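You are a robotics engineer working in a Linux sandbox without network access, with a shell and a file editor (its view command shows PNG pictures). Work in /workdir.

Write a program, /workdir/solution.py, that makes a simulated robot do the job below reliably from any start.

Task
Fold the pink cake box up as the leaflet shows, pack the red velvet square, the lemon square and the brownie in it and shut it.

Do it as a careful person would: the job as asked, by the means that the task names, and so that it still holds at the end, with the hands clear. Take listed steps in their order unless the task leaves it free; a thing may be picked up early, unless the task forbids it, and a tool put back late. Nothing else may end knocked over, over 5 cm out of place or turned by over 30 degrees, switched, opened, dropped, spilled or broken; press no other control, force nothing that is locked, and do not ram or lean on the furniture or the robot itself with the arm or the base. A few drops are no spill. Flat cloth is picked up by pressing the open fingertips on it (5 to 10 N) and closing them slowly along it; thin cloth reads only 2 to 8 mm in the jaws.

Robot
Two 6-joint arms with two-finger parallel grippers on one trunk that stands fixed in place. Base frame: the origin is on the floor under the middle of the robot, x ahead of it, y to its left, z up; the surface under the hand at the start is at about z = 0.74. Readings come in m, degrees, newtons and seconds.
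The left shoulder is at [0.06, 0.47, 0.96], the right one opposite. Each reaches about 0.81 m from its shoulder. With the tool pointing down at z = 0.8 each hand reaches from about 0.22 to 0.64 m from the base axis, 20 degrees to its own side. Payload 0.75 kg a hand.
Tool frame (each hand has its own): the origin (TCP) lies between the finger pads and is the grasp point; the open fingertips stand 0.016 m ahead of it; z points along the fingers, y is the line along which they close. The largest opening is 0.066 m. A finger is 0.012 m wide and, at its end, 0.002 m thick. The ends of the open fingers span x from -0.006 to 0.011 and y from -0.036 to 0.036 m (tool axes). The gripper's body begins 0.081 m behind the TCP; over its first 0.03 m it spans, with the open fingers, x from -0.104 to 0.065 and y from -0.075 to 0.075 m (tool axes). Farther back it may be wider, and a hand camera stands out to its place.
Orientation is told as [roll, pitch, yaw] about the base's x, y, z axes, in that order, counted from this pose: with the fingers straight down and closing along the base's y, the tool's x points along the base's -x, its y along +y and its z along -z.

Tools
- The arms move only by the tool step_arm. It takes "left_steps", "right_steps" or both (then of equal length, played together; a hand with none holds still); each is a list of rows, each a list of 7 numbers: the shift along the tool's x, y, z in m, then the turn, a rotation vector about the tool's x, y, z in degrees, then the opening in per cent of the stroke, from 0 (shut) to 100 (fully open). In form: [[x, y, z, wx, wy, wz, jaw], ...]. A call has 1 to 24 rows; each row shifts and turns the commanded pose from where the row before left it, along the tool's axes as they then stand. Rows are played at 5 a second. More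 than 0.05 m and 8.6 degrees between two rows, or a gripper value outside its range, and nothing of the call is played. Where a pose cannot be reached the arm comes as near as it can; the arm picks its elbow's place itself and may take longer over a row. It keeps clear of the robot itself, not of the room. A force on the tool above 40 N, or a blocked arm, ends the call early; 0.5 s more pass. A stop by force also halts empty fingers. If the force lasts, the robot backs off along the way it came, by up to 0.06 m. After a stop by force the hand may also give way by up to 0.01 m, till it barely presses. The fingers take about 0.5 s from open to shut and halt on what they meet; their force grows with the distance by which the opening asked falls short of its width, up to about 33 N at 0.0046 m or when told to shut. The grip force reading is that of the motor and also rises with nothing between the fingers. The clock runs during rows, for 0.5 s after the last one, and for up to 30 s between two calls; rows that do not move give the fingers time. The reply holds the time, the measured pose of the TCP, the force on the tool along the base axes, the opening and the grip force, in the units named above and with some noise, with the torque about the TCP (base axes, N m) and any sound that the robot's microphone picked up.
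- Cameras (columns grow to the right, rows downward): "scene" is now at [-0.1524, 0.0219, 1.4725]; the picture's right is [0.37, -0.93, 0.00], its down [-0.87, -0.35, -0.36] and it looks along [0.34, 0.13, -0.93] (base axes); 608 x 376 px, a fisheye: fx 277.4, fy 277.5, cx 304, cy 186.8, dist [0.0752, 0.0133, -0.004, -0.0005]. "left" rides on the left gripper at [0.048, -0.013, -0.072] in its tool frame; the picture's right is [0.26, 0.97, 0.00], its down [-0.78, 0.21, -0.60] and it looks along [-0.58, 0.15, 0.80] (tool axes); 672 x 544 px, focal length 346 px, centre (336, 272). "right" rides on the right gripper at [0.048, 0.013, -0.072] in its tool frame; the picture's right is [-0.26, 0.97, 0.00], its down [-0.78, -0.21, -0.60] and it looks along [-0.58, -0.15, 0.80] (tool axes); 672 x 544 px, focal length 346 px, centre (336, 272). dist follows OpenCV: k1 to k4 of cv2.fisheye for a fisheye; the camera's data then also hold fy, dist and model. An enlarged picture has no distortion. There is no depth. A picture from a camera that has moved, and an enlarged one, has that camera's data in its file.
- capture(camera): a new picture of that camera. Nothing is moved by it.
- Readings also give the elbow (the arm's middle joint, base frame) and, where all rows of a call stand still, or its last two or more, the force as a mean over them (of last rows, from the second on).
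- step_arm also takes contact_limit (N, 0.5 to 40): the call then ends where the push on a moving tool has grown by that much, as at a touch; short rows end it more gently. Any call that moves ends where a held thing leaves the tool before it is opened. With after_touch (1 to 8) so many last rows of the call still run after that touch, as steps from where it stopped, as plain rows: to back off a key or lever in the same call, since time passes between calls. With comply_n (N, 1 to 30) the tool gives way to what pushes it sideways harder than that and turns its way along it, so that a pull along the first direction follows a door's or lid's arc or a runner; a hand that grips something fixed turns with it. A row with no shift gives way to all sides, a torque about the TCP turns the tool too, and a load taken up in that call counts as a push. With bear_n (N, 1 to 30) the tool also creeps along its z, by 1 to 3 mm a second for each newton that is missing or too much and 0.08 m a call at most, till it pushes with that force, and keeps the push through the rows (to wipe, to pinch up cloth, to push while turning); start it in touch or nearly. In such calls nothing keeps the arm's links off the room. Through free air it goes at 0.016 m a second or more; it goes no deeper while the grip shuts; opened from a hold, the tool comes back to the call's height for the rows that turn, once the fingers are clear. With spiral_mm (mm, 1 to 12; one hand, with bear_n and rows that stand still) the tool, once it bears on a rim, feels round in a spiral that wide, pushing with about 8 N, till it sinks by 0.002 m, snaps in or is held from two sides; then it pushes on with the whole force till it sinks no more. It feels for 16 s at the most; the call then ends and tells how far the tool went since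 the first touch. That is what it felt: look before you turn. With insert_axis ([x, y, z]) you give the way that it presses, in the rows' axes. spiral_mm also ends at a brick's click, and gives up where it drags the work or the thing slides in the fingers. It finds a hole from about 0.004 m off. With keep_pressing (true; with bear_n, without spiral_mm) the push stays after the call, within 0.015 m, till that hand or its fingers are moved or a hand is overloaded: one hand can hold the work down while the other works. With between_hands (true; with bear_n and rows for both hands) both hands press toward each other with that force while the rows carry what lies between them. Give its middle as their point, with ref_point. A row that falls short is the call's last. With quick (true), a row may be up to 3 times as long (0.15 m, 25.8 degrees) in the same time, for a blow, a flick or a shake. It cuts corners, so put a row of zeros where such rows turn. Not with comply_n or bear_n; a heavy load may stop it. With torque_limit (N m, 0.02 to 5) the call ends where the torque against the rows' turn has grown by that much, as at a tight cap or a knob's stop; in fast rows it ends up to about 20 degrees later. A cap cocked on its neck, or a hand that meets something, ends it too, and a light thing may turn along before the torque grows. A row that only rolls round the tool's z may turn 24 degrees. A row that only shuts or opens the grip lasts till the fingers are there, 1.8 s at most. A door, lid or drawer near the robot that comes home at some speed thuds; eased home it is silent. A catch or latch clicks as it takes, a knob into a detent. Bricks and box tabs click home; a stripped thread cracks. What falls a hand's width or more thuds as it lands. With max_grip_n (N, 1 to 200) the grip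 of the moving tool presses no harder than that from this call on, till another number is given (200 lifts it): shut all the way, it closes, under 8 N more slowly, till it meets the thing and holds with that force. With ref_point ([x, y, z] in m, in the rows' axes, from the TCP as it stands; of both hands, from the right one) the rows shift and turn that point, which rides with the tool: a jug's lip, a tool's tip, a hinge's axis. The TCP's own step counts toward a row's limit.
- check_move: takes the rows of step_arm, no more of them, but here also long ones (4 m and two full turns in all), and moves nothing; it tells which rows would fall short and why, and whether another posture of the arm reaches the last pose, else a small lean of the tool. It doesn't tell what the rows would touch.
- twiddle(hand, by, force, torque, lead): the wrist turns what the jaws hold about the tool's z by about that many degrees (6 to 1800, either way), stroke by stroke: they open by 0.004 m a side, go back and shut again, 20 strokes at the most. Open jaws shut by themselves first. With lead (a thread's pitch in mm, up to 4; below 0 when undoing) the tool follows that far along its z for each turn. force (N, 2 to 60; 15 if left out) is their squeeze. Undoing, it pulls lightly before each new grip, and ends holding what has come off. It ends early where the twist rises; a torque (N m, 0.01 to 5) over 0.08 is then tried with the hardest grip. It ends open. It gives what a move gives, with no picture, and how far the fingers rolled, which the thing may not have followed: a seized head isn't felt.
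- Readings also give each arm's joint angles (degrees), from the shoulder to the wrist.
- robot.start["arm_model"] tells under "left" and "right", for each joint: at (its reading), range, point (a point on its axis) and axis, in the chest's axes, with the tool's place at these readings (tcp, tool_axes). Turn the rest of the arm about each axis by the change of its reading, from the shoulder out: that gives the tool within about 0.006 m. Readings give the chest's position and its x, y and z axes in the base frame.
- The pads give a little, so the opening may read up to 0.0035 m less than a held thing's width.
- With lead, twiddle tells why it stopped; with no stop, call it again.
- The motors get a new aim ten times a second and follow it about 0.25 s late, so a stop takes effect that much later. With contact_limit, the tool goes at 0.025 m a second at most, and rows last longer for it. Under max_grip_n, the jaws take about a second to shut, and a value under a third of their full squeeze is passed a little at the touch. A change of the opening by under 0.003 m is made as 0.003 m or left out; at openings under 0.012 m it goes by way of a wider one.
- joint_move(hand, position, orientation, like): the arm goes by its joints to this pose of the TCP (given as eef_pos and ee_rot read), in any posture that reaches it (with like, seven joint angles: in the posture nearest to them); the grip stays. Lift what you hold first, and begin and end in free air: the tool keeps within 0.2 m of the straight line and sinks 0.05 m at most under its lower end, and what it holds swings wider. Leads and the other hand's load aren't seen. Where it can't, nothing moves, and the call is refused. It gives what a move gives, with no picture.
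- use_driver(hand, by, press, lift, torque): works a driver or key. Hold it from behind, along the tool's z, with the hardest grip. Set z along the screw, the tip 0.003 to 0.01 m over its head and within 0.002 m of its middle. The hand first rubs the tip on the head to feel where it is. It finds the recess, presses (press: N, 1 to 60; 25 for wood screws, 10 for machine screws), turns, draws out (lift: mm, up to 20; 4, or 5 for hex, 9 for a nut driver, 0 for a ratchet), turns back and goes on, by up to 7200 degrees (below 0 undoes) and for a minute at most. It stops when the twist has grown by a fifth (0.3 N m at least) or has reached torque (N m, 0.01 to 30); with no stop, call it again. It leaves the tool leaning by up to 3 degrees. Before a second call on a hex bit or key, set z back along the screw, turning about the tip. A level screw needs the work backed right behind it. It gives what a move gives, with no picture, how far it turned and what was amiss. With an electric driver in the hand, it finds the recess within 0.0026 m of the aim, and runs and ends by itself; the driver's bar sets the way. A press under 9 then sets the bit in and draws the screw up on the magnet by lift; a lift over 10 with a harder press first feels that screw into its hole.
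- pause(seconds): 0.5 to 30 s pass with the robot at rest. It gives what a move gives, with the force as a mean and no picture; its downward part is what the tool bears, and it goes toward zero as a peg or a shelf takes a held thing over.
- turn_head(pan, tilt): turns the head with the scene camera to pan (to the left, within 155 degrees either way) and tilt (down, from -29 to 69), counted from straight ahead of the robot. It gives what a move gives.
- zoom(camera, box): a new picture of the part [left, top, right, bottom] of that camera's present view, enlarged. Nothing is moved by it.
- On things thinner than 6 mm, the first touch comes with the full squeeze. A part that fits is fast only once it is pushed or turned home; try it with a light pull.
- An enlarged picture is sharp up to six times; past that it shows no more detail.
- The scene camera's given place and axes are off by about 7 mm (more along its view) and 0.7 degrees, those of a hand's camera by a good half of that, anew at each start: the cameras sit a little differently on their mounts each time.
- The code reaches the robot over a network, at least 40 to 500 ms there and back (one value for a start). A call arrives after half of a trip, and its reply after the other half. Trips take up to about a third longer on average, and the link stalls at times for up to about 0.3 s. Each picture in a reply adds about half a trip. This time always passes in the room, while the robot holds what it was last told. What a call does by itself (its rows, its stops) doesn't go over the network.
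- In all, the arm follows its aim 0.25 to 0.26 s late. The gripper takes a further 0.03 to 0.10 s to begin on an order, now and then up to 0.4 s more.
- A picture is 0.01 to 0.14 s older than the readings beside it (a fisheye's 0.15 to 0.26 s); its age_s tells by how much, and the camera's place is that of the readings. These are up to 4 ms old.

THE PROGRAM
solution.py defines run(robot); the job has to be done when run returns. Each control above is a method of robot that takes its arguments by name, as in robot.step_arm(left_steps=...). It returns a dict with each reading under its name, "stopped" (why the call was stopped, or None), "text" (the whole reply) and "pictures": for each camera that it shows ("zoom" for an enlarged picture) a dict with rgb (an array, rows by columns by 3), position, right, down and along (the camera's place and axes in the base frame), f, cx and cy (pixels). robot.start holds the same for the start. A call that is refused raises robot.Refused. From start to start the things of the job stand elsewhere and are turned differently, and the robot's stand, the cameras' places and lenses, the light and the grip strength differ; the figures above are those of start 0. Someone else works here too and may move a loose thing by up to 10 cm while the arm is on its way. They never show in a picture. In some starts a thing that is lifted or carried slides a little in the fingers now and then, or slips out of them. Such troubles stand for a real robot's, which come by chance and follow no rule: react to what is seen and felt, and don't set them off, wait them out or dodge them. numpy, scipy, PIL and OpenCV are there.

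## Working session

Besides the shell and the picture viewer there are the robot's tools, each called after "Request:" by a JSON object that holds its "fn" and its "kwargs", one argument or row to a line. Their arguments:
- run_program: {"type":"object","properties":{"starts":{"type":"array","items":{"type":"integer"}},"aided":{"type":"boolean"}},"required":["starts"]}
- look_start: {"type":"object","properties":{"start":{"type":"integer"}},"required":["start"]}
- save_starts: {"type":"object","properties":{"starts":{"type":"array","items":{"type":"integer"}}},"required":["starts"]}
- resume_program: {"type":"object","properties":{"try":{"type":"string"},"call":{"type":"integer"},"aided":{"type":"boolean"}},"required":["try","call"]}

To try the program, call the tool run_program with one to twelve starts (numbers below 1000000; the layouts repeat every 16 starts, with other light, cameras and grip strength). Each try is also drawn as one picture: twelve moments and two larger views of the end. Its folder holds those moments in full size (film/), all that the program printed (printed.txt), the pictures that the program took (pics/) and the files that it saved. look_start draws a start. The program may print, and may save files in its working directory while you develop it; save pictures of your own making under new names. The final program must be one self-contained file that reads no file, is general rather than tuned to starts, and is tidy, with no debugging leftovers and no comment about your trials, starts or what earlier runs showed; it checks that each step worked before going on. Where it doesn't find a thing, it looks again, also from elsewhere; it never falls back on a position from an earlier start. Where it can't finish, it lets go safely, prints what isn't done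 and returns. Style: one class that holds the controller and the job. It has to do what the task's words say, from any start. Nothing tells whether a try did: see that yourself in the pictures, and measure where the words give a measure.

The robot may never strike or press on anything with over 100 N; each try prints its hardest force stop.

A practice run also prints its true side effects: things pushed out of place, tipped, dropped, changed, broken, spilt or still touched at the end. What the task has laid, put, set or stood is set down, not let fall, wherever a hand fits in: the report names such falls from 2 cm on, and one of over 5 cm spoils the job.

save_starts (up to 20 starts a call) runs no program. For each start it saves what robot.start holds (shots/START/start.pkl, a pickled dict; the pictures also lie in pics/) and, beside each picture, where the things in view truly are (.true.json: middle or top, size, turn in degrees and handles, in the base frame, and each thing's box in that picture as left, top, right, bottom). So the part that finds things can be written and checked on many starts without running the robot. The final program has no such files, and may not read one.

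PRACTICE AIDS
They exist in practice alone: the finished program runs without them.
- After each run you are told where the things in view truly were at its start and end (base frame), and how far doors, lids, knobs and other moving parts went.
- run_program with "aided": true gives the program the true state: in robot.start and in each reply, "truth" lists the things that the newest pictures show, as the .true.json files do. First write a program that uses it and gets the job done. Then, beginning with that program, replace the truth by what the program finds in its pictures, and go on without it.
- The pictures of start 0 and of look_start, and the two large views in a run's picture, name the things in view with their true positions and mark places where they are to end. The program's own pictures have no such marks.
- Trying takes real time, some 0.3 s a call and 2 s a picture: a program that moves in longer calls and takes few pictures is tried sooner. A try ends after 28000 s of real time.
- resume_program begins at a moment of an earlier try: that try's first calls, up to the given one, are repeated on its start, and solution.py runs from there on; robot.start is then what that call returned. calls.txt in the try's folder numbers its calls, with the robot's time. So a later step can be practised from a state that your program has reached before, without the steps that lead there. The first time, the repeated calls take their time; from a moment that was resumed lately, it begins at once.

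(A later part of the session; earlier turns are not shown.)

```bash
cd /workdir && cat src/p3_eyes.py
```

```text
    # ------------------------------------------------------------------ hand cameras

    def hand_view(self, hand):
        picture = self.robot.capture(camera=hand)['pictures'][hand]
        return SimpleNamespace(hand=hand, q=self.joints(hand), rgb=picture['rgb'], given=pinhole(picture))

    def hand_camera(self, view, errors=None):
        p, R = self.actual(view.hand, view.q, errors)[:2]
        offset, axes = self.arm[view.hand].camera
        return view.given._replace(p=p + R @ offset, R=R @ axes)

    def find_camera_mount(self, hand, views):
        """Place a hand's camera relative to the fingertips, by the open fingers' outlines in its pictures."""
        image = blur(np.median([view.rgb.max(2) for view in views], 0), .8)
        given = views[0].given
        guess = given._replace(p=np.array([.0483, -.0128 * SIDE[hand], -.0728]),
                               R=self.nominal(hand, views[0].q)[1].T @ given.R)
        X, along = [], []
        for g in (1, -1):
            for corner, slope in (([-.0027, g * .0333, .016], [-.351, g * .0955, -1]),
                                  ([.0071, g * .0355, .016], [.202, g * .4385, -1])):
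                X += [np.add(corner, np.multiply(slope, d)) for d in np.linspace(.002, .04, 12)]
                along += [slope] * 12
            X += [[x, g * .0333, .016] for x in np.linspace(-.001, .005, 6)]
            along += [U] * 6
        X = np.array(X)
        inside = np.column_stack([np.full(len(X), .002), np.sign(X[:, 1]) * .0345, X[:, 2] - .004])

        def contrast(uv):
            v = sample(image, uv)
            return (v[:, 4:] - v[:, :-4]) * (v[:, :-4] < 100)

        cam = fit_edges(guess, X, np.array(along), X - inside, contrast, (45, 30, 15, 8, 4, 3), [.004] * 6).cam
        self.arm[hand].camera = (cam.p - TIP, cam.R)

    def locate_camera(self, view):
        """Fit a hand camera's pose in the box frame (in metres) to the outline of the flat blank."""
        rgb = blur(view.rgb, .8)
        pink = rgb[..., 0] - rgb[..., 1]
        square = np.ones((9, 9), 'u1')
        dark = cv2.dilate(cv2.morphologyEx(np.uint8(rgb.max(2) < 75), cv2.MORPH_OPEN, square), square).astype('f4')
        clear = panel_at(CUTS.p + 6 * CUTS.normal) < 0
        X, out = (CUTS.p[clear] + UP * CARD / 2) / 1000, CUTS.normal[clear]

        def contrast(uv):
            v = sample(pink, uv)
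            seen = (uv > 3).all(2) & (uv < np.subtract(pink.shape[::-1], 3)).all(2) & (sample(dark, uv) == 0)
            return (v[:, :-4] - v[:, 4:]) * seen[:, 2:-2]

        origin, axes = self.box_frame()
        cam = self.hand_camera(view)
        guess = cam._replace(p=axes.T @ (cam.p - origin), R=axes.T @ cam.R)
        return fit_edges(guess, X, np.cross(out, UP), out, contrast, (60, 50, 40, 30, 20, 14, 8, 5, 4, 4),
                         [.02] * 3 + [.12] * 3)

    def survey(self):
        """Measure the arms' errors and the blank's pose from both hands' pictures of the flat blank."""
        views = []
        place = np.r_[np.clip(self.box[0], .34, .40), self.box[1], 0]
        for k, (u, v, z, roll, pitch, spin) in enumerate(SURVEY):
            way = Way(np.array([u, v, z], float), from_rpy([roll, pitch, 0]) @ turn(UP, spin), STROKE)
            if k == 0:
                self.fly(BOTH, way, 150, place)
            else:
                self.play({hand: self.line(hand, [self.to_base(hand, way, place)], 25, 5) for hand in BOTH}, 1)
            self.settle(BOTH)
            views += [self.hand_view(hand) for hand in BOTH]
        for hand in BOTH:
            self.find_camera_mount(hand, [view for view in views if view.hand == hand])
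        fits = [(view, self.locate_camera(view)) for view in views]
        floor = np.diag([.0005] * 3 + [.002] * 3) ** 2
        fits = [(view, fit.cam, np.linalg.cholesky(np.linalg.inv(fit.covariance + floor)).T)
                for view, fit in fits if fit.matched > max(70, .85 * fit.found)]
        if min(sum(view.hand == hand for view, _, _ in fits) for hand in BOTH) < 5:
            return False

        def residuals(x):
            errors = dict(zip(BOTH, x[3:].reshape(2, -1)))
            origin, axes = self.box_frame(x[:3])
            terms = [e / ARM_SPREAD for e in errors.values()]
            for view, seen, weight in fits:
                cam = self.hand_camera(view, errors[view.hand])
                terms.append(weight @ np.r_[axes.T @ (cam.p - origin) - seen.p, logm(axes.T @ cam.R @ seen.R.T)])
            return np.concatenate(terms)

        x = np.r_[self.box, np.zeros(2 * len(ARM_SPREAD))]
        for tolerance in (1000, 30, 6, 3, 2, 2):
            r = residuals(x)
            J = np.column_stack([(residuals(x + e * 1e-5) - r) / 1e-5 for e in np.eye(len(x))])
            weighted = J.T / np.hypot(1, r / tolerance)
            x = x - np.linalg.solve(weighted @ J, weighted @ r)
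        if np.std(residuals(x)) > 2:
            return False
        self.box = x[:3]
        for hand, errors in zip(BOTH, x[3:].reshape(2, -1)):
            self.arm[hand].errors = errors
        return True

    # ------------------------------------------------------------------ head camera

    def head_view(self, point, half_width, half_height=None):
        """An enlarged picture around a point in the base frame; its size is in pixels of the plain view."""
        eye = self.head.fisheye
        ray = pinhole(eye).R.T @ (point - eye['position'])
        K = np.array([[eye['f'], 0, eye['cx']], [0, eye['fy'], eye['cy']], [0, 0, 1]])
        centre = cv2.fisheye.distortPoints((ray[:2] / ray[2])[None, None], K, np.array(eye['dist']))[0, 0]
        half = np.array([half_width, half_height or half_width])
        box = np.r_[centre - half, centre + half].astype(int).tolist()
        picture = self.robot.zoom(camera='scene', box=box)['pictures']['zoom']
        return SimpleNamespace(rgb=picture['rgb'], given=pinhole(picture))

    def head_camera(self, view, error=None):
        """The view's camera, shifted and turned about the work place by its measured error."""
        error = self.head.error if error is None else error
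        pivot = np.array([WORK_PLACE[0] + .05, 0, TABLE])
        Q = expm(error[3:])
        return view.given._replace(p=pivot + Q @ (view.given.p - pivot) + error[:3], R=Q @ view.given.R)

    def box_view(self):
        """A picture of the box with its pinkness and how much each pixel counts."""
        origin, axes = self.box_frame()
        view = self.head_view(origin + axes @ [.04, 0, .02], 64 if len(self.locked) == 2 else 86)
        view.pink, view.weight = pinkness(view.rgb)
        view.glare = halved(np.clip((blur(view.rgb[..., 0], .8) - 200) / 25, 0, 1))
        if self.head.backdrop:
            earlier, masks = self.head.backdrop
            pixels = np.dstack(np.meshgrid(*(np.arange(1., n, 2) for n in view.rgb.shape[1::-1])))
            pink, bright = cv2.split(sample(masks, project(earlier, view.given.p + rays(view.given, pixels)) / 2))
            view.weight *= (1 - pink) * (1 - bright * view.glare * (1 - view.pink))
            view.pink = np.maximum(view.pink, view.glare * (1 - bright))
        return view

    def draw_box(self, cam, box, angles, shape):
        origin, axes = self.box_frame(box)
        return draw_card(cam._replace(p=axes.T @ (cam.p - origin) * 1000, R=axes.T @ cam.R), angles, shape)

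    def find_blank(self):
        """Find the flat blank anywhere on the table before the robot."""
        view = self.head_view(np.array([.42, 0, TABLE]), 150, 90)
        cells = table_grid(4)
        pink = sample(pinkness(view.rgb)[0], project(self.head_camera(view), cells) / 2)
        pink = cv2.copyMakeBorder(pink, *[63] * 4, cv2.BORDER_CONSTANT, value=0)
        offsets = np.dstack(np.mgrid[-252:253:4, -252:253:4])
        best = (0,)
        for heading in range(-88, 90, 2):
            shape = np.float32(panel_at(offsets @ turn(UP, heading)[:2, :2]) >= 0)
            template = 1.5 * shape - .5 * cv2.dilate(shape, disc(13))
            _, score, _, (col, row) = cv2.minMaxLoc(cv2.matchTemplate(pink, template, cv2.TM_CCORR) / shape.sum())
            best = max(best, (score, *cells[row, col, :2], np.radians(heading)))
        if best[0] < .7:
            return False
        self.box = np.array(best[1:])
        return True

    def align_head_camera(self, view):
        """Correct the head camera so that it shows the flat blank where the hands' cameras found it."""
        def model(error):
            return self.draw_box(self.head_camera(view, error), self.box, {}, view.pink.shape)

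        self.head.error = descend(model, view, np.zeros(6), np.zeros(6), np.array([.015] * 3 + [.012] * 3),
                                  np.array([.001, .001, .003, .01, .01, .005]), (10, 8, 4, 4, 2, 1.2, 1.2))
        beside = cv2.dilate(model(self.head.error), disc(9)) < .1
        masks = np.float32(np.dstack([view.pink > .3, halved(view.rgb[..., 0]) > 175]) & beside[..., None])
        self.head.backdrop = (view.given, cv2.dilate(masks, disc(5)))

    def track(self, view):
        """Fit the box's pose and hinge angles to a picture; tell the share of the box that doesn't match."""
        cam = self.head_camera(view)
        prior = np.r_[self.box, [self.expected.get(n, self.angle[n]) for n in HINGES]]
        spread = np.r_[.02, .02, .1, [25 if n in self.expected else 2 if n in ('back', 'lid') else 6 for n in HINGES]]
        steps = np.r_[.001, .001, .008, [1 if n in ('back', 'lid') or 'outer' in n else 2 for n in HINGES]]

        def model(x):
            return self.draw_box(cam, x[:3], dict(zip(HINGES, x[3:])), view.pink.shape)

        def cost(x):
            wrong = np.minimum(blur((model(x) - view.pink) * view.weight, 1.5) ** 2, .3)
            return wrong.sum() + 2 * np.log1p(((x - prior) / spread) ** 2).sum()

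        def scan(x, names):
            for k, name in enumerate(HINGES, 3):
                if name in names:
                    x = min([x] + [np.r_[x[:k], a, x[k + 1:]] for a in range(0, 112, 3)], key=cost)
            return x

        stiff = np.r_[1, 1, 1, [.1 if n in ('back', 'lid') else .01 for n in HINGES]]
        x = descend(model, view, prior, prior, spread * stiff, steps, (10, 6, 3))
        x = descend(model, view, scan(x, ['front', *self.expected]), prior, spread / 4, steps, (4, 2))
        x = descend(model, view, scan(x, self.expected), prior, spread, steps, (2, 1.2, 1.2))
        drawn = model(x)
        wrong = np.abs(blur((drawn - view.pink) * view.weight, 1.5)) * (cv2.dilate(drawn, disc(11)) > .5) > .5
        return x, wrong.sum() / max(drawn.sum(), 1)

    def side_view(self):
        """The middle of a hand camera's picture from beside the box."""
        self.fly('left', Way(np.array([0., 180, 177]), leaning(0, 40, y=U), STROKE), 177)
        view = self.hand_view('left')
        self.rest('left')
        cam = self.hand_camera(view)
        zoom = 600 / cam.f
        shift = 280 - zoom * project(cam, self.box_frame()[0] + .05 * UP)
        view.cam = cam._replace(f=zoom * cam.f, centre=zoom * cam.centre + shift)
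        view.pink, view.weight = pinkness(cv2.warpAffine(view.rgb, np.c_[zoom * np.eye(2), shift], (560, 560)))
        return view

    def measure_lid(self, view):
        """Fit the lid and its flap to a view from the side; from the head, a lid ajar looks shut."""
        def model(x):
            angles = {**self.angle, 'front': 90, 'back': 90, 'lid': x[3], 'flap': x[4]}
            return self.draw_box(view.cam._replace(p=view.cam.p + x[:3]), self.box, angles, view.pink.shape)

        starts = [np.r_[ZERO, lid, flap] for lid, flap in ((90, 90), (72, 100), (47, 58), (20, 58))]
        fits = [descend(model, view, x, x, np.r_[[.005] * 3, 15, 15], np.r_[[.001] * 3, 1, 2], (6, 3, 1.5))
                for x in starts]
        x = min(fits, key=lambda x: np.abs((model(x) - view.pink) * view.weight).sum())
        self.angle.update(back=90, lid=x[3], flap=x[4])

    def look(self):
        """With the hands at rest, see where the box stands and how far each hinge is folded."""
        self.rest()
        view = self.box_view()
        x, misfit = self.track(view)
        self.box, self.angle = x[:3], dict(zip(HINGES, x[3:]))
        if self.expected.get('lid', 0) > 45:
            self.measure_lid(self.side_view())
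        self.expected = {}
        return misfit
```

```bash
cd /workdir && cat src/p4_fold.py
```

```text
    # ------------------------------------------------------------------ ways of handling the card

    def expect(self, changes):
        """Note the hinge angles that the next look should find if the step works."""
        self.expected.update(changes)

    def pinch(self, name, at, R, angles, lead=0., force=ZERO, moment=0., jaw=0.):
        """The waypoint that holds a panel at a place of the flat blank, turned ahead of it by `lead`."""
        Q, t = panel_poses({**self.angle, **angles})[name]
        axis = Q @ PANELS[name].axis
        return Way(Q @ [*at, CARD / 2] + t, turn(axis, lead) @ Q @ R, jaw, np.array(force, float), axis * moment)

    def take_hold(self, hands, way, height, grip):
        """Come along the open fingers to the waypoint and pinch there."""
        plans = dict(self.each(hands, way))
        self.fly(hands, lambda hand: drawn_back(plans[hand], 38), height)
        self.go(hands, lambda hand: [plans[hand]], step=10, hold=1)
        self.settle(hands, rounds=2)
        self.set_jaws(hands, 0, 5, max_grip_n=grip)

    def pin_floor(self, hand, u=2, v=52, lean=-16):
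        """Hold the floor down with both fingertips; return the call that takes the hand away again."""
        jaw = 26 if hand in self.locked else STROKE

        def way(z, v=v, force=0):
            R = leaning(lean, 0, x=U + .6 * V * (v > 200))
            return Way(np.array([u - z / 4, v, z]), R, jaw, -force * UP)

        self.fly(hand, way(85, 230), 90)
        self.go(hand, [way(85), way(14)], step=20, hold=1)
        self.settle(hand, 2)
        self.go(hand, [way(3.5), way(3.5, force=16)], step=4, hold=2)
        return lambda: self.go(hand, [way(4), way(20), way(85), way(85, 230)], step=20)

    def carry_box(self, way):
        """Take both hands, each at way(hand, heading of the box), and the box with them to the work place."""
        gap = WORK_PLACE - self.box
        count = int((np.hypot(*gap[:2]) * 1000 + abs(gap[2]) * 140) / 5) + 1
        places = [self.box + gap * (k + 1) / count for k in range(count)]
        self.box = WORK_PLACE.copy()
        self.play({hand: self.line(hand, [self.to_base(hand, way(hand, place[2]), place) for place in places], 25, 8)
                   for hand in BOTH}, 2)
        lag = {hand: self.aim(hand).p - self.reached(hand).p for hand in BOTH}

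        def beyond(hand):
            goal = way(hand, 0)
            return [goal._replace(p=goal.p + [lag[hand][0], (lag[hand][1] - lag[OTHER[hand]][1]) / 2, 0])]

        self.go(BOTH, beyond, step=3, hold=2)

    def straddle(self, hands, edge, out, R, span, press):
        """Set one finger against a panel's edge and let the other bear behind its crease.

        Return the call that rolls hands about the bearing finger. Each of its stages gives the roll, the
        opening (None to squeeze), the moment on the crease, the share of the press and the height.
        """
        hinge = np.cross(out, UP)
        edge = np.array([*edge, 4.9 * abs(R[2, 0])])
        level = -np.degrees(CARD / span)
        bearing = -press * (UP + out / 6)

        def beyond_edge(hand, finger):
            now = self.reached(hand)
            return (now.p - edge) @ out + finger * abs(now.R[:, 1] @ out) * self.opening(hand) / 2

        def nudge(gap, z, roll=-6, share=0.):
            Q = turn(hinge, roll)
            half = Q @ out * span / 2
            return Way(edge + z * UP + out * gap - half, Q @ R, span,
                       bearing * share, np.cross(half, .8 * press * share * UP) / 1000)

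        def rolled(hand, roll, jaw=None, moment=0., share=1., z=0):
            Q = turn(hinge, roll + level)
            half = Q @ out * (jaw or self.opening(hand)) / 2
            return Way(edge + out * heel[hand] + (CARD + z + 2 * sind(roll)) * UP + half, Q @ R, jaw or span - 17,
                       bearing * share, np.cross(half, press * share * UP) / 1000 + moment * hinge)

        def roll(hands, stages, ang=2, **options):
            self.go(hands, lambda hand: [rolled(hand, *stage) for stage in stages], step=10, ang=ang, **options)
            return all(self.opening(hand) > span - 13 for hand in heel)

        self.fly(hands, nudge(6, 7), 85)
        self.settle(hands, .8)
        self.go(hands, [nudge(6, 0), nudge(-3, 0)], step=2, hold=1)
        self.go(hands, lambda hand: [nudge(beyond_edge(hand, 1), 0, level, k) for k in (.2, 1)], ang=2, hold=2)
        heel = {hand: beyond_edge(hand, -1) for hand, _ in self.each(hands, None)}
        return roll

    def prise(self, hands, edge, out, R, span, top, moment):
        """Lift a flat panel by squeezing its edge. That hold is slight, so two hands take a deeper one in turn."""
        roll = self.straddle(hands, edge, out, R, span, 16)
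        holding, at = roll(hands, [(0,)], hold=4, max_grip_n=8), 0
        if hands == BOTH:
            holding = holding and roll(hands, [(7, None, moment / 2)])
            for hand in BOTH:
                holding = holding and roll(hand, [(7, STROKE), (0, STROKE)], hold=1)
                holding = holding and roll(hand, [(0, None, moment / 2)], hold=3)
        while holding and at < top:
            at += 8
            holding = roll(hands, [(at, None, moment * min(1, at / 15), np.interp(at, [16, 40], [1, .5]))],
                           max_grip_n=min(7 + at / 4, 12))
        roll(hands, [(.7 * at, None, 0, .4), (.4 * at, None, 0, .3),
                     (.4 * at, span, 0, 0, 1), (.3 * at, STROKE, 0, 0, 4), (.2 * at, STROKE, 0, 0, 70)], 3)

    # ------------------------------------------------------------------ the leaflet's steps

    def slide_blank(self):
        """Slide the blank to the work place under the fingertips of both hands."""
        spot = (70, 95, 2) if self.angle['back'] < 20 else (0, 142, 2)

        def way(hand, heading=self.box[2], force=8):
            R = expm(-SIDE[hand] * heading * UP) @ leaning(0, 16, x=-U)
            return touching(spot, R, -UP, force=-force * UP)

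        self.fly(BOTH, lambda hand: drawn_back(way(hand), 14), 100)
        self.settle(BOTH, 2)
        self.go(BOTH, lambda hand: [way(hand, force=0), way(hand)], step=4, hold=2)
        self.carry_box(way)
        self.rise(BOTH, 25)

    def shift_box(self):
        """Move the standing box by its side walls."""
        def way(z, jaw):
            return Way(np.array([0, 104.5, z]), leaning(-12, 4, x=-U), jaw)

        self.take_hold(BOTH, way(42, 33), 90, 15)
        self.go(BOTH, [way(45, 0)])
        self.carry_box(lambda *_: way(45, 0))
        self.go(BOTH, [way(42, 0)], hold=1)
        self.let_go(BOTH, 33, 50)

    def prise_front(self):
        self.expect({'front': 21})
        self.prise(BOTH, (-102, 90), -U, leaning(0, 20, y=U), 63, 48, .2)

    def squeeze_front(self):
        """Fold the raised front wall far over by shutting the jaws on it."""
        now = self.angle['front']
        self.expect({'front': 68})
        roll = self.straddle(BOTH, (-44 - 58 * cosd(now), 90), -U, leaning(0, 20, y=U), 58 * cosd(now) + 9, 9)
        roll(BOTH, [(a, 1 + 58 * cosd(now + (90 - now) * k), .2)
                    for a, k in ((6, 0), (14, .15), (22, .35), (28, .55), (32, .75), (36, 1))], hold=3, max_grip_n=20)
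        roll(BOTH, [(24, 6, 0, .6), (12, 20, 0, .4), (4, 40, 0, 0, 2), (0, 50, 0, 0, 70)], 4)

    def prise_wing(self):
        now = self.angle['right wing']
        self.expect({'right wing': now + 8})
        self.prise('right', (151, 97.2 + 47.8 * cosd(now)), V, leaning(-37, 0, y=V), 55, 32, .15)

    def roll_back(self):
        """Take the lid by its right wing and swing it, and the back wall with it, far over the floor."""
        top = 148
        self.expect({'back': 78, 'right wing': 10, 'front': self.angle['front']})

        def way(a, load=1.):
            skew = np.interp(a, [10, 60, 110, 150], [8, 32, 32, 22])
            force = [np.interp(a, [5, 20, 60, 75, 90, 105, 125, 150], f) * load for f in (
                [0, -1.5, -4.5, -4.5, -3.5, -2, -1, 0], [0] * 8, [0, 4, 0, -5, -11, -12, -10, -8])]
            angles = {'back': a, 'lid': np.interp(a, [0, 20, 110, 150], [0, 5, 6, 12]) * load,
                      'left wing': np.interp(a, [10, 30, 60, 90, 150], [53, 42, 28, 12, -30])}
            return self.pinch('left wing', (140, 119), frame((-sind(skew), -cosd(skew), 0), UP), angles, force=force)

        def scoop(u, v, z):
            return touching((u, v, z), leaning(0, 46, y=UP), -UP, 46)

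        unpin = self.pin_floor('left', -2, -10, -20)
        self.fly('right', scoop(150, 156, 5), 70)
        self.settle('right', .8)
        self.go('right', [scoop(150, 149, 3.5), scoop(150, 138, 3.5), scoop(148, 130, 10), scoop(144, 124, 20), scoop(142, 116, 20)], step=3)
        self.go('right', [way(10, 0)], step=3, hold=5, max_grip_n=20)
        self.go('right', [way(a) for a in (15, *range(20, 91, 10))], step=8, ang=4, hold=1)
        unpin()
        self.go('right', [way(a) for a in np.linspace(98, top, 8)], step=8, ang=4, hold=1)
        self.go('right', [way(a, max(.15, (a - 95) / (top - 95))) for a in np.linspace(top - 8, 96, 7)], step=8, ang=4)
        self.let_go('right', STROKE, 80)

    def sweep_ear(self, hand, wall):
        """Sweep an ear inward with the shut fingertips."""
        g, leans = (-1, [6, 6, 10]) if wall == 'front' else (1, [12, 0, -8])
        self.expect({f'{hand} {wall} ear': 70, wall: self.angle[wall]})

        def way(a, r=29, gap=0, force=0.):
            Q, t = panel_poses({wall: self.angle[wall] + 6 * cosd(a) * (gap == 0)})[wall]
            normal = Q @ [0, -sind(a), cosd(a)]
            p = Q @ [62 * g, 105 + r * cosd(a), CARD / 2 + r * sind(a)] + t - normal * (CARD / 2 + gap)
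            R = leaning(np.interp(a, [0, 70, 150], leans), 42, x=-U)
            return touching(p, R, normal * [1, 1, 0], force=normal * force)

        self.fly(hand, way(0, 56, 20), 70)
        self.go(hand, [way(0, 29, 16)], step=10)
        self.go(hand, [way(a, force=2.5 * min(1, a / 15)) for a in range(0, 136, 15)], step=5, hold=1)
        self.go(hand, [way(a) for a in (120, 105, 90, 75)] + [way(65, 29, 8), way(65, 45, 45)], step=8)

    def fold_ears(self, hand):
        unpin = self.pin_floor(OTHER[hand])
        for wall in ('front', 'back'):
            if self.angle[f'{hand} {wall} ear'] < EAR_IN:
                self.sweep_ear(hand, wall)
        unpin()

    def side_edge(self, hand):
        """Where the free edge of a side's inner wall is."""
        return side_point(*(self.angle[f'{hand} {part}'] for part in ('outer', 'top', 'inner')), 54.6)[0]

    def prise_side(self, hand):
        self.expect({hand + ' inner': self.angle[hand + ' inner'] + 9, hand + ' outer': 0})
        self.prise(hand, (-22, self.side_edge(hand)[1]), V, leaning(-16, 0, y=V), 59, 32, .2)

    def lift_side(self, hand):
        """Scoop a side up from below with one finger, so that it stays part way up."""
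        self.expect({hand + ' outer': 31, hand + ' inner': 12})

        def way(v, z, lean=38, force=ZERO):
            return touching((-8, v, z), leaning(6, lean, x=-U), -UP, STROKE, force)

        def swung(a):
            r = np.interp(a, [10, 40], [109, 102])
            return way(108 + r * cosd(a), r * sind(a), np.interp(a, [0, 30, 80], [38, 44, 34]),
                       (0, -2 * sind(a), 2 * cosd(a)))

        unpin = self.pin_floor(OTHER[hand])
        self.fly(hand, way(238, 6), 70)
        self.settle(hand, .7)
        self.go(hand, [way(232, 3), way(224, 3, force=-V), way(222, 8, force=UP - 2 * V),
                       way(218, 18, force=2 * UP - 2 * V)], step=3)
        self.go(hand, [swung(a) for a in range(14, 81, 6)], step=6, hold=1)
        self.go(hand, [way(108 + 102 * cosd(a), 102 * sind(a)) for a in (60, 45, 30)] + [way(250, 70)], step=15)
        unpin()

    def roll_side(self, hand):
        """Stand the outer wall up, roll the inner wall over the ears and squeeze the two together."""
        outer, top, inner = (self.angle[f'{hand} {part}'] for part in ('outer', 'top', 'inner'))
        self.expect({hand + ' outer': 90, hand + ' top': 88, hand + ' inner': 92, 'front': self.angle['front']})

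        def way(outer, top, inner, r, force=3, gap=0, lean=None):
            """One finger on the inner wall; once that has turned over, the other backs the outer wall."""
            p, normal = side_point(outer, top, inner, r, gap)
            bend = outer + top + inner
            if lean is None:
                lean = min(np.interp(bend, [100, 180, 220], [36, 26, 10]) + max(0, 80 - outer) * (bend > 125), 42)
            R = leaning(np.interp(bend, [165, 235], [0, -27]), lean, x=-U)
            outward = np.array([0, sind(outer), -cosd(outer)])
            slack = np.interp(bend, [120, 180, 270], [12, 4, 1.4]) + gap
            rim = (108 * V + 58 * np.cross(U, outward) + slack * outward - p) @ R
            jaw = max(((108 * V - p) @ outward + slack) / (R[:, 1] @ outward), (rim[1] + .1 * rim[2]) * (lean < 0))
            jaw = np.clip(jaw, 0, STROKE) * (bend > 125)
            return Way(p + R[:, 1] * (jaw / 2 + np.interp(bend, [140, 220], [2.2, 0])), R, jaw, normal * force)

        def squeeze(top, inner, lean):
            return way(90, top, inner, 47, 0, 0, lean)._replace(jaw=0)

        if top + inner < 70:
            # A push close to the creases breaks the top one first; else the inner one could take all the bend.
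            stages = [(outer, top, inner, 68, 0, 14), (outer, top, inner, 42, 0, 12), (outer, top, inner, 42, 0, 1),
                      (outer + 10, top + 4, inner + 3, 42, 1), (max(55, outer + 10), 6, 20, 40, 2), (70, 8, 22, 32),
                      (85, 10, 24, 20), (90, 20, 26, 15, 6), (90, 38, 28, 15, 7), (90, 52, 30, 16, 6),
                      (88, 62, 33, 32, 4)]
        else:
            half = (top + inner) / 2
            stages = [(outer, half, half, 46, 0, 14), (outer, half, half, 46, 0, 4),
                      ((outer + 85) / 2, half, half, 47, 1)]
        self.clicked[hand], self.pressed[hand] = False, 0
        unpin = self.pin_floor(OTHER[hand])
        self.fly(hand, way(*stages[0]), 90)
        self.go(hand, [way(*stage) for stage in stages[1:] + [(88, 78, 38, 46)]], step=6, hold=1)
        unpin()
        # With the wrist leaning inward, the closing jaws also lift the tab over the floor.
        self.go(hand, [way(88, 92, 42, 47), way(88, 100, 46, 47, 1, 0, 0), way(90, 102, 54, 47, 0, 0, -13)],
                step=4, ang=3)
        self.go(hand, [squeeze(84, 82, -13)], step=3, hold=5, max_grip_n=200)
        self.go(hand, [squeeze(72, 108, -2)], step=3, ang=2, hold=2)
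        home = squeeze(90, 90, -2)
        self.go(hand, [home._replace(p=home.p - 2 * UP, force=-14 * UP)], step=2, hold=4, max_grip_n=10)
        self.go(hand, [home._replace(jaw=22)], hold=3)
        self.rise(hand, 70)

    def seat_tab(self, hand):
        """Press on a side wall's top until its tab clicks into the slot."""
        def way(z, force=0):
            return Way(np.array([0., 101, z]), leaning(-10, 0, x=V), 0, -force * UP)

        self.expect({hand + ' outer': 90})
        self.pressed[hand] += 1
        self.fly(hand, way(75), 90)
        self.settle(hand)
        self.go(hand, [way(64), way(60, 14)], step=2, hold=3)
        self.go(hand, [way(62), way(90)], step=10)

    def stand_front(self):
        """Bring the front wall upright, where the ears' friction keeps it."""
        now = self.angle['front']
        self.expect({'front': 90})

        def way(a, *load, **jaw):
            return self.pinch('front', (-77, 30), frame((cosd(12), -sind(12), 0), UP), {'front': a}, *load, **jaw)

        self.take_hold('left', way(now, 8, jaw=36), 110, 200)
        self.go('left', [way(now + 5, 5, -5 * UP, .1), way(max(80, now + 5), 7, -10 * UP, .3),
                         way(88, 8, -10 * UP, .35)], step=5, ang=3, hold=2)
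        self.go('left', [way(85, 0, -3 * UP)])
        self.let_go('left', 20, 50)

    def fold_flap(self):
        """Bend the tuck flap over with both hands; it is left springy, which later holds the lid shut."""
        now, top, rest = self.angle['flap'], 118, 65
        self.expect({'flap': 61, 'back': self.angle['back']})

        def way(a, load=0., jaw=0):
            return self.pinch('flap', (218, 70), frame((-cosd(70), -sind(70), 0), UP), {'flap': a},
                              6 * load, (-1, 0, -4) if load else ZERO, .18 * load, jaw)

        self.take_hold(BOTH, way(now, jaw=40), 150, 30)
        self.go(BOTH, [way(a, min(1, (a - now) / 20)) for a in np.linspace(now + 6, top, 15)], step=8, ang=4, hold=1)
        self.go(BOTH, [way(rest + k * (top - rest), k) for k in (.75, .5, .25, .01)], step=8, ang=4)
        self.let_go(BOTH, 15, 60)

    def fold_wings(self):
        """Bend both wings past square, one after the other, while the other hand steadies the lid."""
        top, rest = 104, 56
        self.expect({'left wing': 54, 'right wing': 54, 'back': self.angle['back']})

        def way(a, load=0., jaw=0):
            return self.pinch('left wing', (146, 126), frame((-cosd(44), -sind(44), 0), -UP), {'left wing': a},
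                              5 * load, (-1, 0, -3) if load else ZERO, .15 * load, jaw)

        self.take_hold(BOTH, lambda hand: way(self.angle[hand + ' wing'], jaw=40), 130, 25)
        self.go(BOTH, lambda hand: [way(a, 1) for a in np.linspace(self.angle[hand + ' wing'], rest, 5)[1:]],
                step=8, ang=4, hold=1)
        for hand in BOTH:
            self.go(hand, [way(a, 1) for a in np.linspace(rest + 8, top, 5)], step=8, ang=4, hold=1)
            self.go(hand, [way(rest + k * (top - rest), k) for k in (.75, .5, .25, .01)], step=8, ang=4)
        self.let_go(BOTH, 15, 60)

    def tuck_wings(self):
        """Fold the wings flat on the lid, so that they stay square to it, and raise the lid by them."""
        R = frame((-sind(14), -cosd(14), 0), UP)
        self.expect({'left wing': 100, 'right wing': 100, 'lid': 6})

        def way(a, gap=0., push=0., **angles):
            normal = np.array([0, -sind(a), cosd(a)])
            p = np.array([149, 97.2 + 36 * cosd(a), CARD / 2 + 36 * sind(a)]) - normal * (CARD / 2 + gap)
            jaw = np.clip(p[2] - np.interp(a, [100, 125, 165], [-8, -4, 0]), 0, STROKE)
            Q, t = panel_poses({**self.angle, **angles})['lid']
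            return Way(Q @ (p - UP * jaw / 2) + t, Q @ R, jaw, Q @ (normal * [1, 1, 0]) * push)

        def beside(v, height, jaw):
            Q, t = panel_poses({'back': 89, 'lid': 2})['lid']
            return Way(Q @ [149, v, height] + t, Q @ R, jaw)

        now = {hand: self.angle[hand + ' wing'] for hand in BOTH}
        self.fly(BOTH, lambda hand: drawn_back(way(now[hand], 1), 25), 130)
        self.go(BOTH, lambda hand: [drawn_back(way(now[hand], 1), 3)], step=8)
        self.settle(BOTH, rounds=2)
        self.go(BOTH, lambda hand: [way(a, 0, 3.5 * min(1, (a - now[hand]) / 30))
                                    for a in np.linspace(now[hand] + 8, 160, 11)], step=6, hold=1, max_grip_n=200)
        self.set_jaws(BOTH, 0, 5)
        back = self.angle['back']
        self.go(BOTH, [way(172, back=back + k * (90 - back), lid=lid)._replace(jaw=0, force=-U - 6 * UP)
                       for k, lid in ((.3, 8), (.65, 12), (1, 11), (.95, 2))], step=8, hold=1)
        self.angle['back'] = 90
        self.go(BOTH, [beside(63, 10, 26), beside(68, 25, STROKE)], step=4, hold=2)
        self.go(BOTH, [beside(135, 25, STROKE)], step=15)

    def shut_lid(self):
        """Straddle the lid's front crease, curl the flap in and steer it down behind the front wall."""
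        flap, start = self.angle['flap'], self.angle['back'] + self.angle['lid'] - 90
        self.expect({'lid': 85, 'flap': 95})

        def along(a):
            return np.array([-sind(a), 0, cosd(a)])

        def on_lid(lid, r, gap):
            return np.array([44, 68, 59.4]) + (84.2 - r) * along(lid) + gap * along(lid - 90)

        def way(outer, inner, force):
            du, _, dz = inner - outer
            R = turn(V, -np.degrees(np.arctan2(dz, du))) @ leaning(0, 29, y=U)
            return Way((outer + inner) / 2 - 4.9 * R[:, 0], R, np.hypot(du, dz), -force * UP)

        def steer(lid, flap, r_flap, r_lid, force, gap=CARD / 2):
            """One finger on the flap and one on the lid, each that far from the crease between them."""
            outer = on_lid(lid, 0, 0) + r_flap * along(lid + flap) + gap * along(lid + flap - 90)
            return way(outer, on_lid(lid, r_lid, gap), force)

        def push(lid, r, force, gap=CARD / 2):
            return way(on_lid(lid, r, gap) - 64 * U, on_lid(lid, r, gap), force)

        self.fly(BOTH, steer(start, flap, 32, -3, 0, 13), 190)
        self.settle(BOTH, rounds=2)
        # The wide straddle keeps the two fingers' pushes in balance, so that the light box doesn't slide.
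        self.go(BOTH, [steer(*stage) for stage in (
            (start, flap + 10, 32, 2, 1), (start + 3, 88, 35, 16, 2), (start + 7, 105, 38, 28, 3),
            (start + 12, 119, 40, 40, 3), (28, 119, 41, 50, 4), (38, 119, 41, 57, 5), (45, 119, 41, 57, 5),
            (51, 119, 39, 57, 5), (57, 117, 35, 53, 5), (67, 104, 24, 46, 4))], step=5, hold=1, max_grip_n=200)
        self.go(BOTH, [push(69, 44, 4), push(80, 42, 6), push(90, 40, 9)], step=4, hold=2)
        self.go(BOTH, [push(90, 40, 0), push(90, 40, 0, 15), push(90, 40, 0, 60)], step=6)

    def press_lid(self):
        def way(z, force=0):
            return touching((-26, 55, z), leaning(0, 16, x=-U), -UP, 0, -force * UP)

        self.expect({'lid': 90})
        self.fly(BOTH, way(95), 115)
        self.settle(BOTH, rounds=2)
        self.go(BOTH, [way(72), way(58, 5), way(57, 9)], step=3, hold=3)
        self.go(BOTH, [way(60, 1), way(70), way(100)], step=5)
```

```bash
cd /workdir && cat src/p5_cakes.py src/p6_job.py d2/hook.py b.sh d2/ed.py
```

```text
    # ------------------------------------------------------------------ cakes

    def clear_cakes(self):
        pass

    def pack_cakes(self):
        pass

    # ------------------------------------------------------------------ the job

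    def attempt(self, action, *arguments):
        """Do one action, get free if it goes wrong, and look at the result."""
        try:
            action(*arguments)
        except Trouble as trouble:
            print(f'{action.__name__}: {trouble}')
            self.back_off()
        self.look()

    def ensure(self, goal, next_action, tries):
        """Do what next_action() names, until it names nothing more."""
        for _ in range(tries):
            action = next_action()
            if not action:
                return
            self.attempt(*action)
        if next_action():
            raise Trouble(goal)

    def strayed(self, distance, degrees):
        gap = self.box - WORK_PLACE
        return np.hypot(*gap[:2]) * 1000 > distance or abs(np.degrees(gap[2])) > degrees

    def get_bearings(self):
        for hand in BOTH:
            self.anchor(hand)
        self.rest()
        self.reply = self.robot.turn_head(pan=0, tilt=50)
        self.head.fisheye = self.robot.capture(camera='scene')['pictures']['scene']
        for _ in range(3):
            if not self.find_blank():
                continue
            surveyed = self.survey()
            self.rest()
            if surveyed:
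                view = self.box_view()
                self.align_head_camera(view)
                if self.track(view)[1] < .02:
                    return
            self.head.error, self.head.backdrop = np.zeros(6), None
        raise Trouble('the flat box was not found')

    def next_for_front(self):
        if self.angle['front'] < 55:
            if self.strayed(15, 5):
                return self.slide_blank,
            return (self.prise_front,) if self.angle['front'] < 15 else (self.squeeze_front,)

    def next_for_back(self):
        if self.angle['back'] < 60:
            if self.angle['back'] < 20 and self.strayed(13, 4):
                return self.slide_blank,
            return (self.prise_wing,) if self.angle['right wing'] < 11 else (self.roll_back,)

    def next_for_ears(self):
        for hand in BOTH:
            if min(self.angle[hand + ' front ear'], self.angle[hand + ' back ear']) < EAR_IN:
                return (self.slide_blank,) if self.strayed(20, 6) else (self.fold_ears, hand)

    def next_for_sides(self):
        for hand in ('right', 'left'):
            if self.angle[hand + ' outer'] > 80 and (self.clicked[hand] or self.pressed[hand] > 1):
                self.locked.add(hand)
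            else:
                self.locked.discard(hand)
                if self.angle[hand + ' outer'] > 80:
                    return self.seat_tab, hand
                if not self.locked and self.strayed(20, 6):
                    return self.slide_blank,
                if self.angle[hand + ' outer'] > 18:
                    return self.roll_side, hand
                return (self.prise_side, hand) if self.side_edge(hand)[2] < 6 else (self.lift_side, hand)

    def next_for_lid_parts(self):
        if self.strayed(12, 4):
            return self.shift_box,
        if self.angle['front'] < 85:
            return self.stand_front,
        if self.angle['flap'] < 45:
            return self.fold_flap,
        if min(self.angle['left wing'], self.angle['right wing']) < 40:
            return self.fold_wings,

    def next_for_shutting(self):
        if self.angle['lid'] > 60:
            return None
        if self.strayed(12, 4) and self.angle['back'] < 80:
            return self.shift_box,
        if min(self.angle['left wing'], self.angle['right wing']) < 88:
            return self.tuck_wings,
        return self.shut_lid,

    def raise_front(self):
        self.ensure('the front wall is not up', self.next_for_front, 12)

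    def raise_back(self):
        self.ensure('the back wall is not up', self.next_for_back, 12)

    def turn_ears_in(self):
        self.ensure('the ears are not folded in', self.next_for_ears, 7)

    def lock_sides(self):
        self.ensure('the side walls are not locked', self.next_for_sides, 18)

    def fold_lid_parts(self):
        self.ensure('the tuck flap and the wings are not folded', self.next_for_lid_parts, 10)

    def shut(self):
        self.ensure('the lid is not shut', self.next_for_shutting, 6)
        self.attempt(self.press_lid)

    def steps(self):
        return [self.get_bearings, self.clear_cakes, self.raise_front, self.raise_back, self.turn_ears_in,
                self.lock_sides, self.fold_lid_parts, self.pack_cakes, self.shut]

    def run(self):
        try:
            for step in self.steps():
                step()
        except Trouble as trouble:
            print('Not done:', trouble)


def run(robot):
    CakeBoxJob(robot).run()

# ======================================================================= dev hook
import pickle, time, glob, os
np.set_printoptions(precision=1,suppress=True,linewidth=200)
MOCK=False; LAG=[]
def short(n):
    w=n.replace('pink cake box','').split()
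    if not w: return 'base'
    if w[0] in BOTH: return w[0]+' '+{'front':'front ear','back':'back ear','lid':'wing','outer':'outer','wall':'top','inner':'inner'}[w[1]]
    return {'tuck':'flap'}.get(w[0],w[0])
def abbr(n): return n.replace('left ','L').replace('right ','R').replace('front ear','fe').replace('back ear','be').replace('outer','o').replace('inner','i').replace('top','t').replace('wing','w').replace('front','F').replace('back','B').replace('flap','fl')
def parts(truth): return {short(t['name']):t for t in truth or [] if t['name'].startswith('pink') and 'inside' not in t['name']}
def true_angles(T):
    A={n:t['now'] for n,t in T.items() if 'now' in t}
    if 'base' not in T: return A
    y=np.radians(T['base']['yaw']+90)
    def el(k,sg):
        X=[np.array(T[g+k]['axis'])*m*sg for g,m in(('left ',1),('right ',-1)) if g+k in T]
        if X: x=np.mean(X,0); return (np.degrees(np.arctan2(x[2],sg*(x[0]*np.cos(y)+x[1]*np.sin(y))))+60)%360-60
    for n,a in(('back',el('back ear',1)),('front',el('front ear',-1))):
        if n not in A and a is not None: A[n]=a
    a=el('wing',1)
    if 'lid' not in A and a is not None and 'back' in A: A['lid']=a-A['back']
    return A
def true_box(T):
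    A=panel_poses(true_angles(T)); M=[[0,0]]; X=[T['base']['centre'][:2]]
    for n,t in T.items():
        par=PANELS[n].parent
        if 'pivot' in t and (par=='base' or n.endswith('ear')):
            p=PANELS[n].pivot.copy()
            if n.endswith('ear'): p[0]=73.25*np.sign(PANELS[n].shape[0][0])
            M.append((A[par][0]@p+A[par][1])[:2]/1000); X.append(t['pivot'][:2])
    M=np.array(M)@[1,1j]; X=np.array(X)@[1,1j]; a=np.angle(((X-X.mean())*(M-M.mean()).conj()).sum()) if len(M)>2 else np.radians(T['base']['yaw']+90); c=X.mean()-M.mean()*np.exp(1j*a)
    return np.array([c.real,c.imag,a])
class Spy:
    def __init__(c,r,n=0): c.r=r; c.n=n; c.start=r.start; c.Refused=r.Refused; c.truth=r.start.get('truth'); c.log=[]; c.note=''
    def __getattr__(c,k):
        def f(**kw):
            c.n+=1; r=getattr(c.r,k)(**kw)
            if r.get('pictures'): c.truth=r.get('truth'); c.pic=list(r['pictures'].values())[0]
            if r.get('heard'): c.note+=' <%s>'%r['heard'][:20]
            if r.get('stopped'): c.note+=' STOP#%d(%s)'%(c.n,r['stopped'][:28])
            if k=='step_arm': c.log.append((c.n,{x:r[x] for x in r if x.endswith(('force','opening','eef_pos'))}))
            return r
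        return f
class Dev(CakeBoxJob):
    off=None; prev={}; tag=''; shown=False; tries=0
    def play(s,paths,hold=0,**kw):
        super().play(paths,hold,**kw)
        if MOCK or s.reply['stopped']: return
        for h in paths:
            a=s.arm[h]; q=a.q+(a.lead[1]*(1+a.sense)+a.lead[-1]*(1-a.sense))/2-s.sag(h,a.q); fr=sys._getframe(1).f_code.co_name
            if not a.load.any() and (fr in('fly','settle','survey')): LAG.append((h,fr,q,s.joints(h),a.q,a.sense.copy(),s.nominal(h,s.joints(h)),s.reply[h+'_ft_force']))
    def keep(s,name,**kw): pickle.dump(dict(pic=s.robot.pic,truth=s.robot.truth,**kw),open('%s%03d.pk'%(name,s.robot.n),'wb'))
    def state(s): return {k:v for k,v in vars(s).items() if k not in('robot','reply') and not callable(v)}
    def mark(s):
        if not MOCK: pickle.dump(plain(dict(s.state(),calls=s.robot.n)),open('s%03d.pkl'%s.robot.n,'wb'))
    def track(s,view):
        t=time.process_time(); before=plain(dict(box=s.box,angle=s.angle,expected=s.expected,head=s.head,locked=s.locked)); x,m=super().track(view); s.keep('v',before=before,tag=s.tag)
        A=dict(zip(HINGES,x[3:])); T=parts(s.robot.truth); TA=true_angles(T); pose='%d,%d,%.0f'%(*((x[:2]-WORK_PLACE[:2])*1e3).round(),np.degrees(x[2]))
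        if 'base' in T:
            d=x[:3]-true_box(T)
            if s.off is None: s.off=d; pose+=' off%s'%(d*[1e3,1e3,57.3])
            e=(d-s.off)*[1e3,1e3,57.3]
            if np.abs(e*[1,1,3]).max()>2: pose+=' ERR%s'%e
            if T['base']['tilt']>1: pose+=' TILT%d'%T['base']['tilt']
        show=[n for n in HINGES if n in s.expected and abs(A[n]-s.angle[n])>2 or abs(TA.get(n,A[n])-s.prev.get(n,0))>5]
        print('#%d'%s.robot.n,s.tag+s.robot.note,'|',' '.join('%s%d'%(abbr(n),round(A[n]))+('' if n not in TA and not T else '?' if n not in TA else '(%d)'%round(TA[n]) if abs(TA[n]-A[n])>3 else '') for n in show),'|',pose,'m%.0f'%(m*1e3) if m>.004 else '')
        s.prev=dict(s.prev,**{n:TA.get(n,A[n]) for n in show}); s.robot.note=''; return x,m
    def attempt(s,action,*a):
        s.tag=action.__name__+''.join(' '+str(x)[0] for x in a); s.tries+=1
        if s.tries>getattr(s,'limit',99): raise Trouble('dev limit')
        super().attempt(action,*a); s.mark()
    def peek(s,tag='',at=(0,0,40),half=64):
        if MOCK: return
        o,R=s.box_frame(); s.head_view(o+R@np.array(at)/1000,half); T=parts(s.robot.truth); TA=true_angles(T); P=getattr(s,'pk',s.prev)
        s.pk=dict(P,**{n:a for n,a in TA.items() if abs(a-P.get(n,0))>1.5}); pose=''
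        if 'base' in T: pose='d%d,%d,%d t%d'%(*((true_box(T)+s.off-s.box)*[1e3,1e3,57.3]).round(),T['base']['tilt'])
        print('  ',tag,s.robot.note,'|',*['%s%d'%(abbr(n),round(a)) for n,a in TA.items() if abs(a-P.get(n,0))>1.5],'|',pose,*[h[0]+'%d,%d,%d'%tuple((s.to_box(h,s.joints(h)).p-s.aim(h).p).round())+' F%d,%d,%d'%tuple(s.reply[h+'_ft_force'])+' o%.0f'%s.opening(h) for h in BOTH if s.aim(h).p[1]<330]); s.robot.note=''
    def watch(s,name,pieces=1,**view):
        """peek after every go() of that primitive"""
        f=getattr(s,name); plain_go=s.go
        def go(hands,ways,*a,**kw):
            n=1 if callable(ways) or len(ways)<5 else min(pieces,len(ways))
            for k in range(n):
                plain_go(hands,ways if n==1 else ways[len(ways)*k//n:len(ways)*(k+1)//n],*a,**kw); s.peek('L%d.%d'%(sys._getframe(1).f_lineno,k),**view)
        def g(*a):
            s.go=go
            try: return f(*a)
            finally: del s.go
        g.__name__=name; setattr(s,name,g)
import sys
def plain(x):
    if isinstance(x,Camera): return ('CAM',*x)
    if isinstance(x,SimpleNamespace): return SimpleNamespace(**plain(vars(x)))
    if isinstance(x,dict): return {k:plain(v) for k,v in x.items()}
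    if type(x) in(tuple,list): return type(x)(plain(v) for v in x)
    return x
def unplain(x):
    if type(x)==tuple and len(x)==5 and isinstance(x[0],str) and x[0]=='CAM': return Camera(*x[1:])
    if isinstance(x,SimpleNamespace): return SimpleNamespace(**unplain(vars(x)))
    if isinstance(x,dict): return {k:unplain(v) for k,v in x.items()}
    if type(x) in(tuple,list): return type(x)(unplain(v) for v in x)
    return x
def begin(robot,resume=None):
    s=Dev(Spy(robot))
    if resume:
        run_,n=resume.split('/'); S=unplain(pickle.load(open(glob.glob('/workdir/runs/%s/s%03d.pkl'%(run_+'_*'*('_' not in run_),int(n)))[0],'rb'))); s.robot.n=S.pop('calls'); S.pop('limit',0); vars(s).update(S); s.tries=0
    return s
def play(s,first=None,last=None):
    steps=s.steps(); names=[f.__name__ for f in steps]; t=time.time()
    try:
        for f in steps[names.index(first) if first else 0:names.index(last)+1 if last else None]: f(); s.mark()
    except Trouble as e: print('NOT DONE:',e,s.robot.note)
    finally: print('end #%d sim %ds real %ds cpu %ds'%(s.robot.n,s.reply['time'],time.time()-t,time.process_time())); pickle.dump(s.robot.log,open('log.pk','wb')); pickle.dump(LAG,open('lag.pk','wb'))
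#!/bin/bash
# b.sh 'python lines of run(robot)': dev build; no argument: clean build
cd /workdir; cat src/p*.py > clean.py; python3 -m py_compile clean.py || exit 1
if [ -z "$1" ]; then cp clean.py solution.py; else (cat clean.py d2/hook.py; [ -f d2/extra.py ] && cat d2/extra.py; echo "def run(robot):"; echo "$1" | sed 's/^/    /') > solution.py; python3 -m py_compile solution.py; fi
"""ed(file_prefix, old, new): exact single replacement in src"""
import glob
def ed(p,a,b,n=1):
    f=glob.glob('/workdir/src/%s*'%p)[0] if not p.startswith('/') else p; s=open(f).read()
    assert s.count(a)>=1 and (n==0 or s.count(a)==n),(p,s.count(a),a[:70]); open(f,'w').write(s.replace(a,b))
def redef(p,name,new):
    """replace a whole method or function"""
    import re
    f=glob.glob('/workdir/src/%s*'%p)[0]; s=open(f).read(); m=re.search(r'^( *)def %s\(.*?(?=^\1(def |class |# ---|@)|^[A-Z]|\Z)'%name,s,re.S|re.M); ind=m.group(1)
    open(f,'w').write(s[:m.start()]+(new.strip('\n')+('\n\n' if ind else '\n\n\n') if new.strip() else '')+s[m.end():])
```

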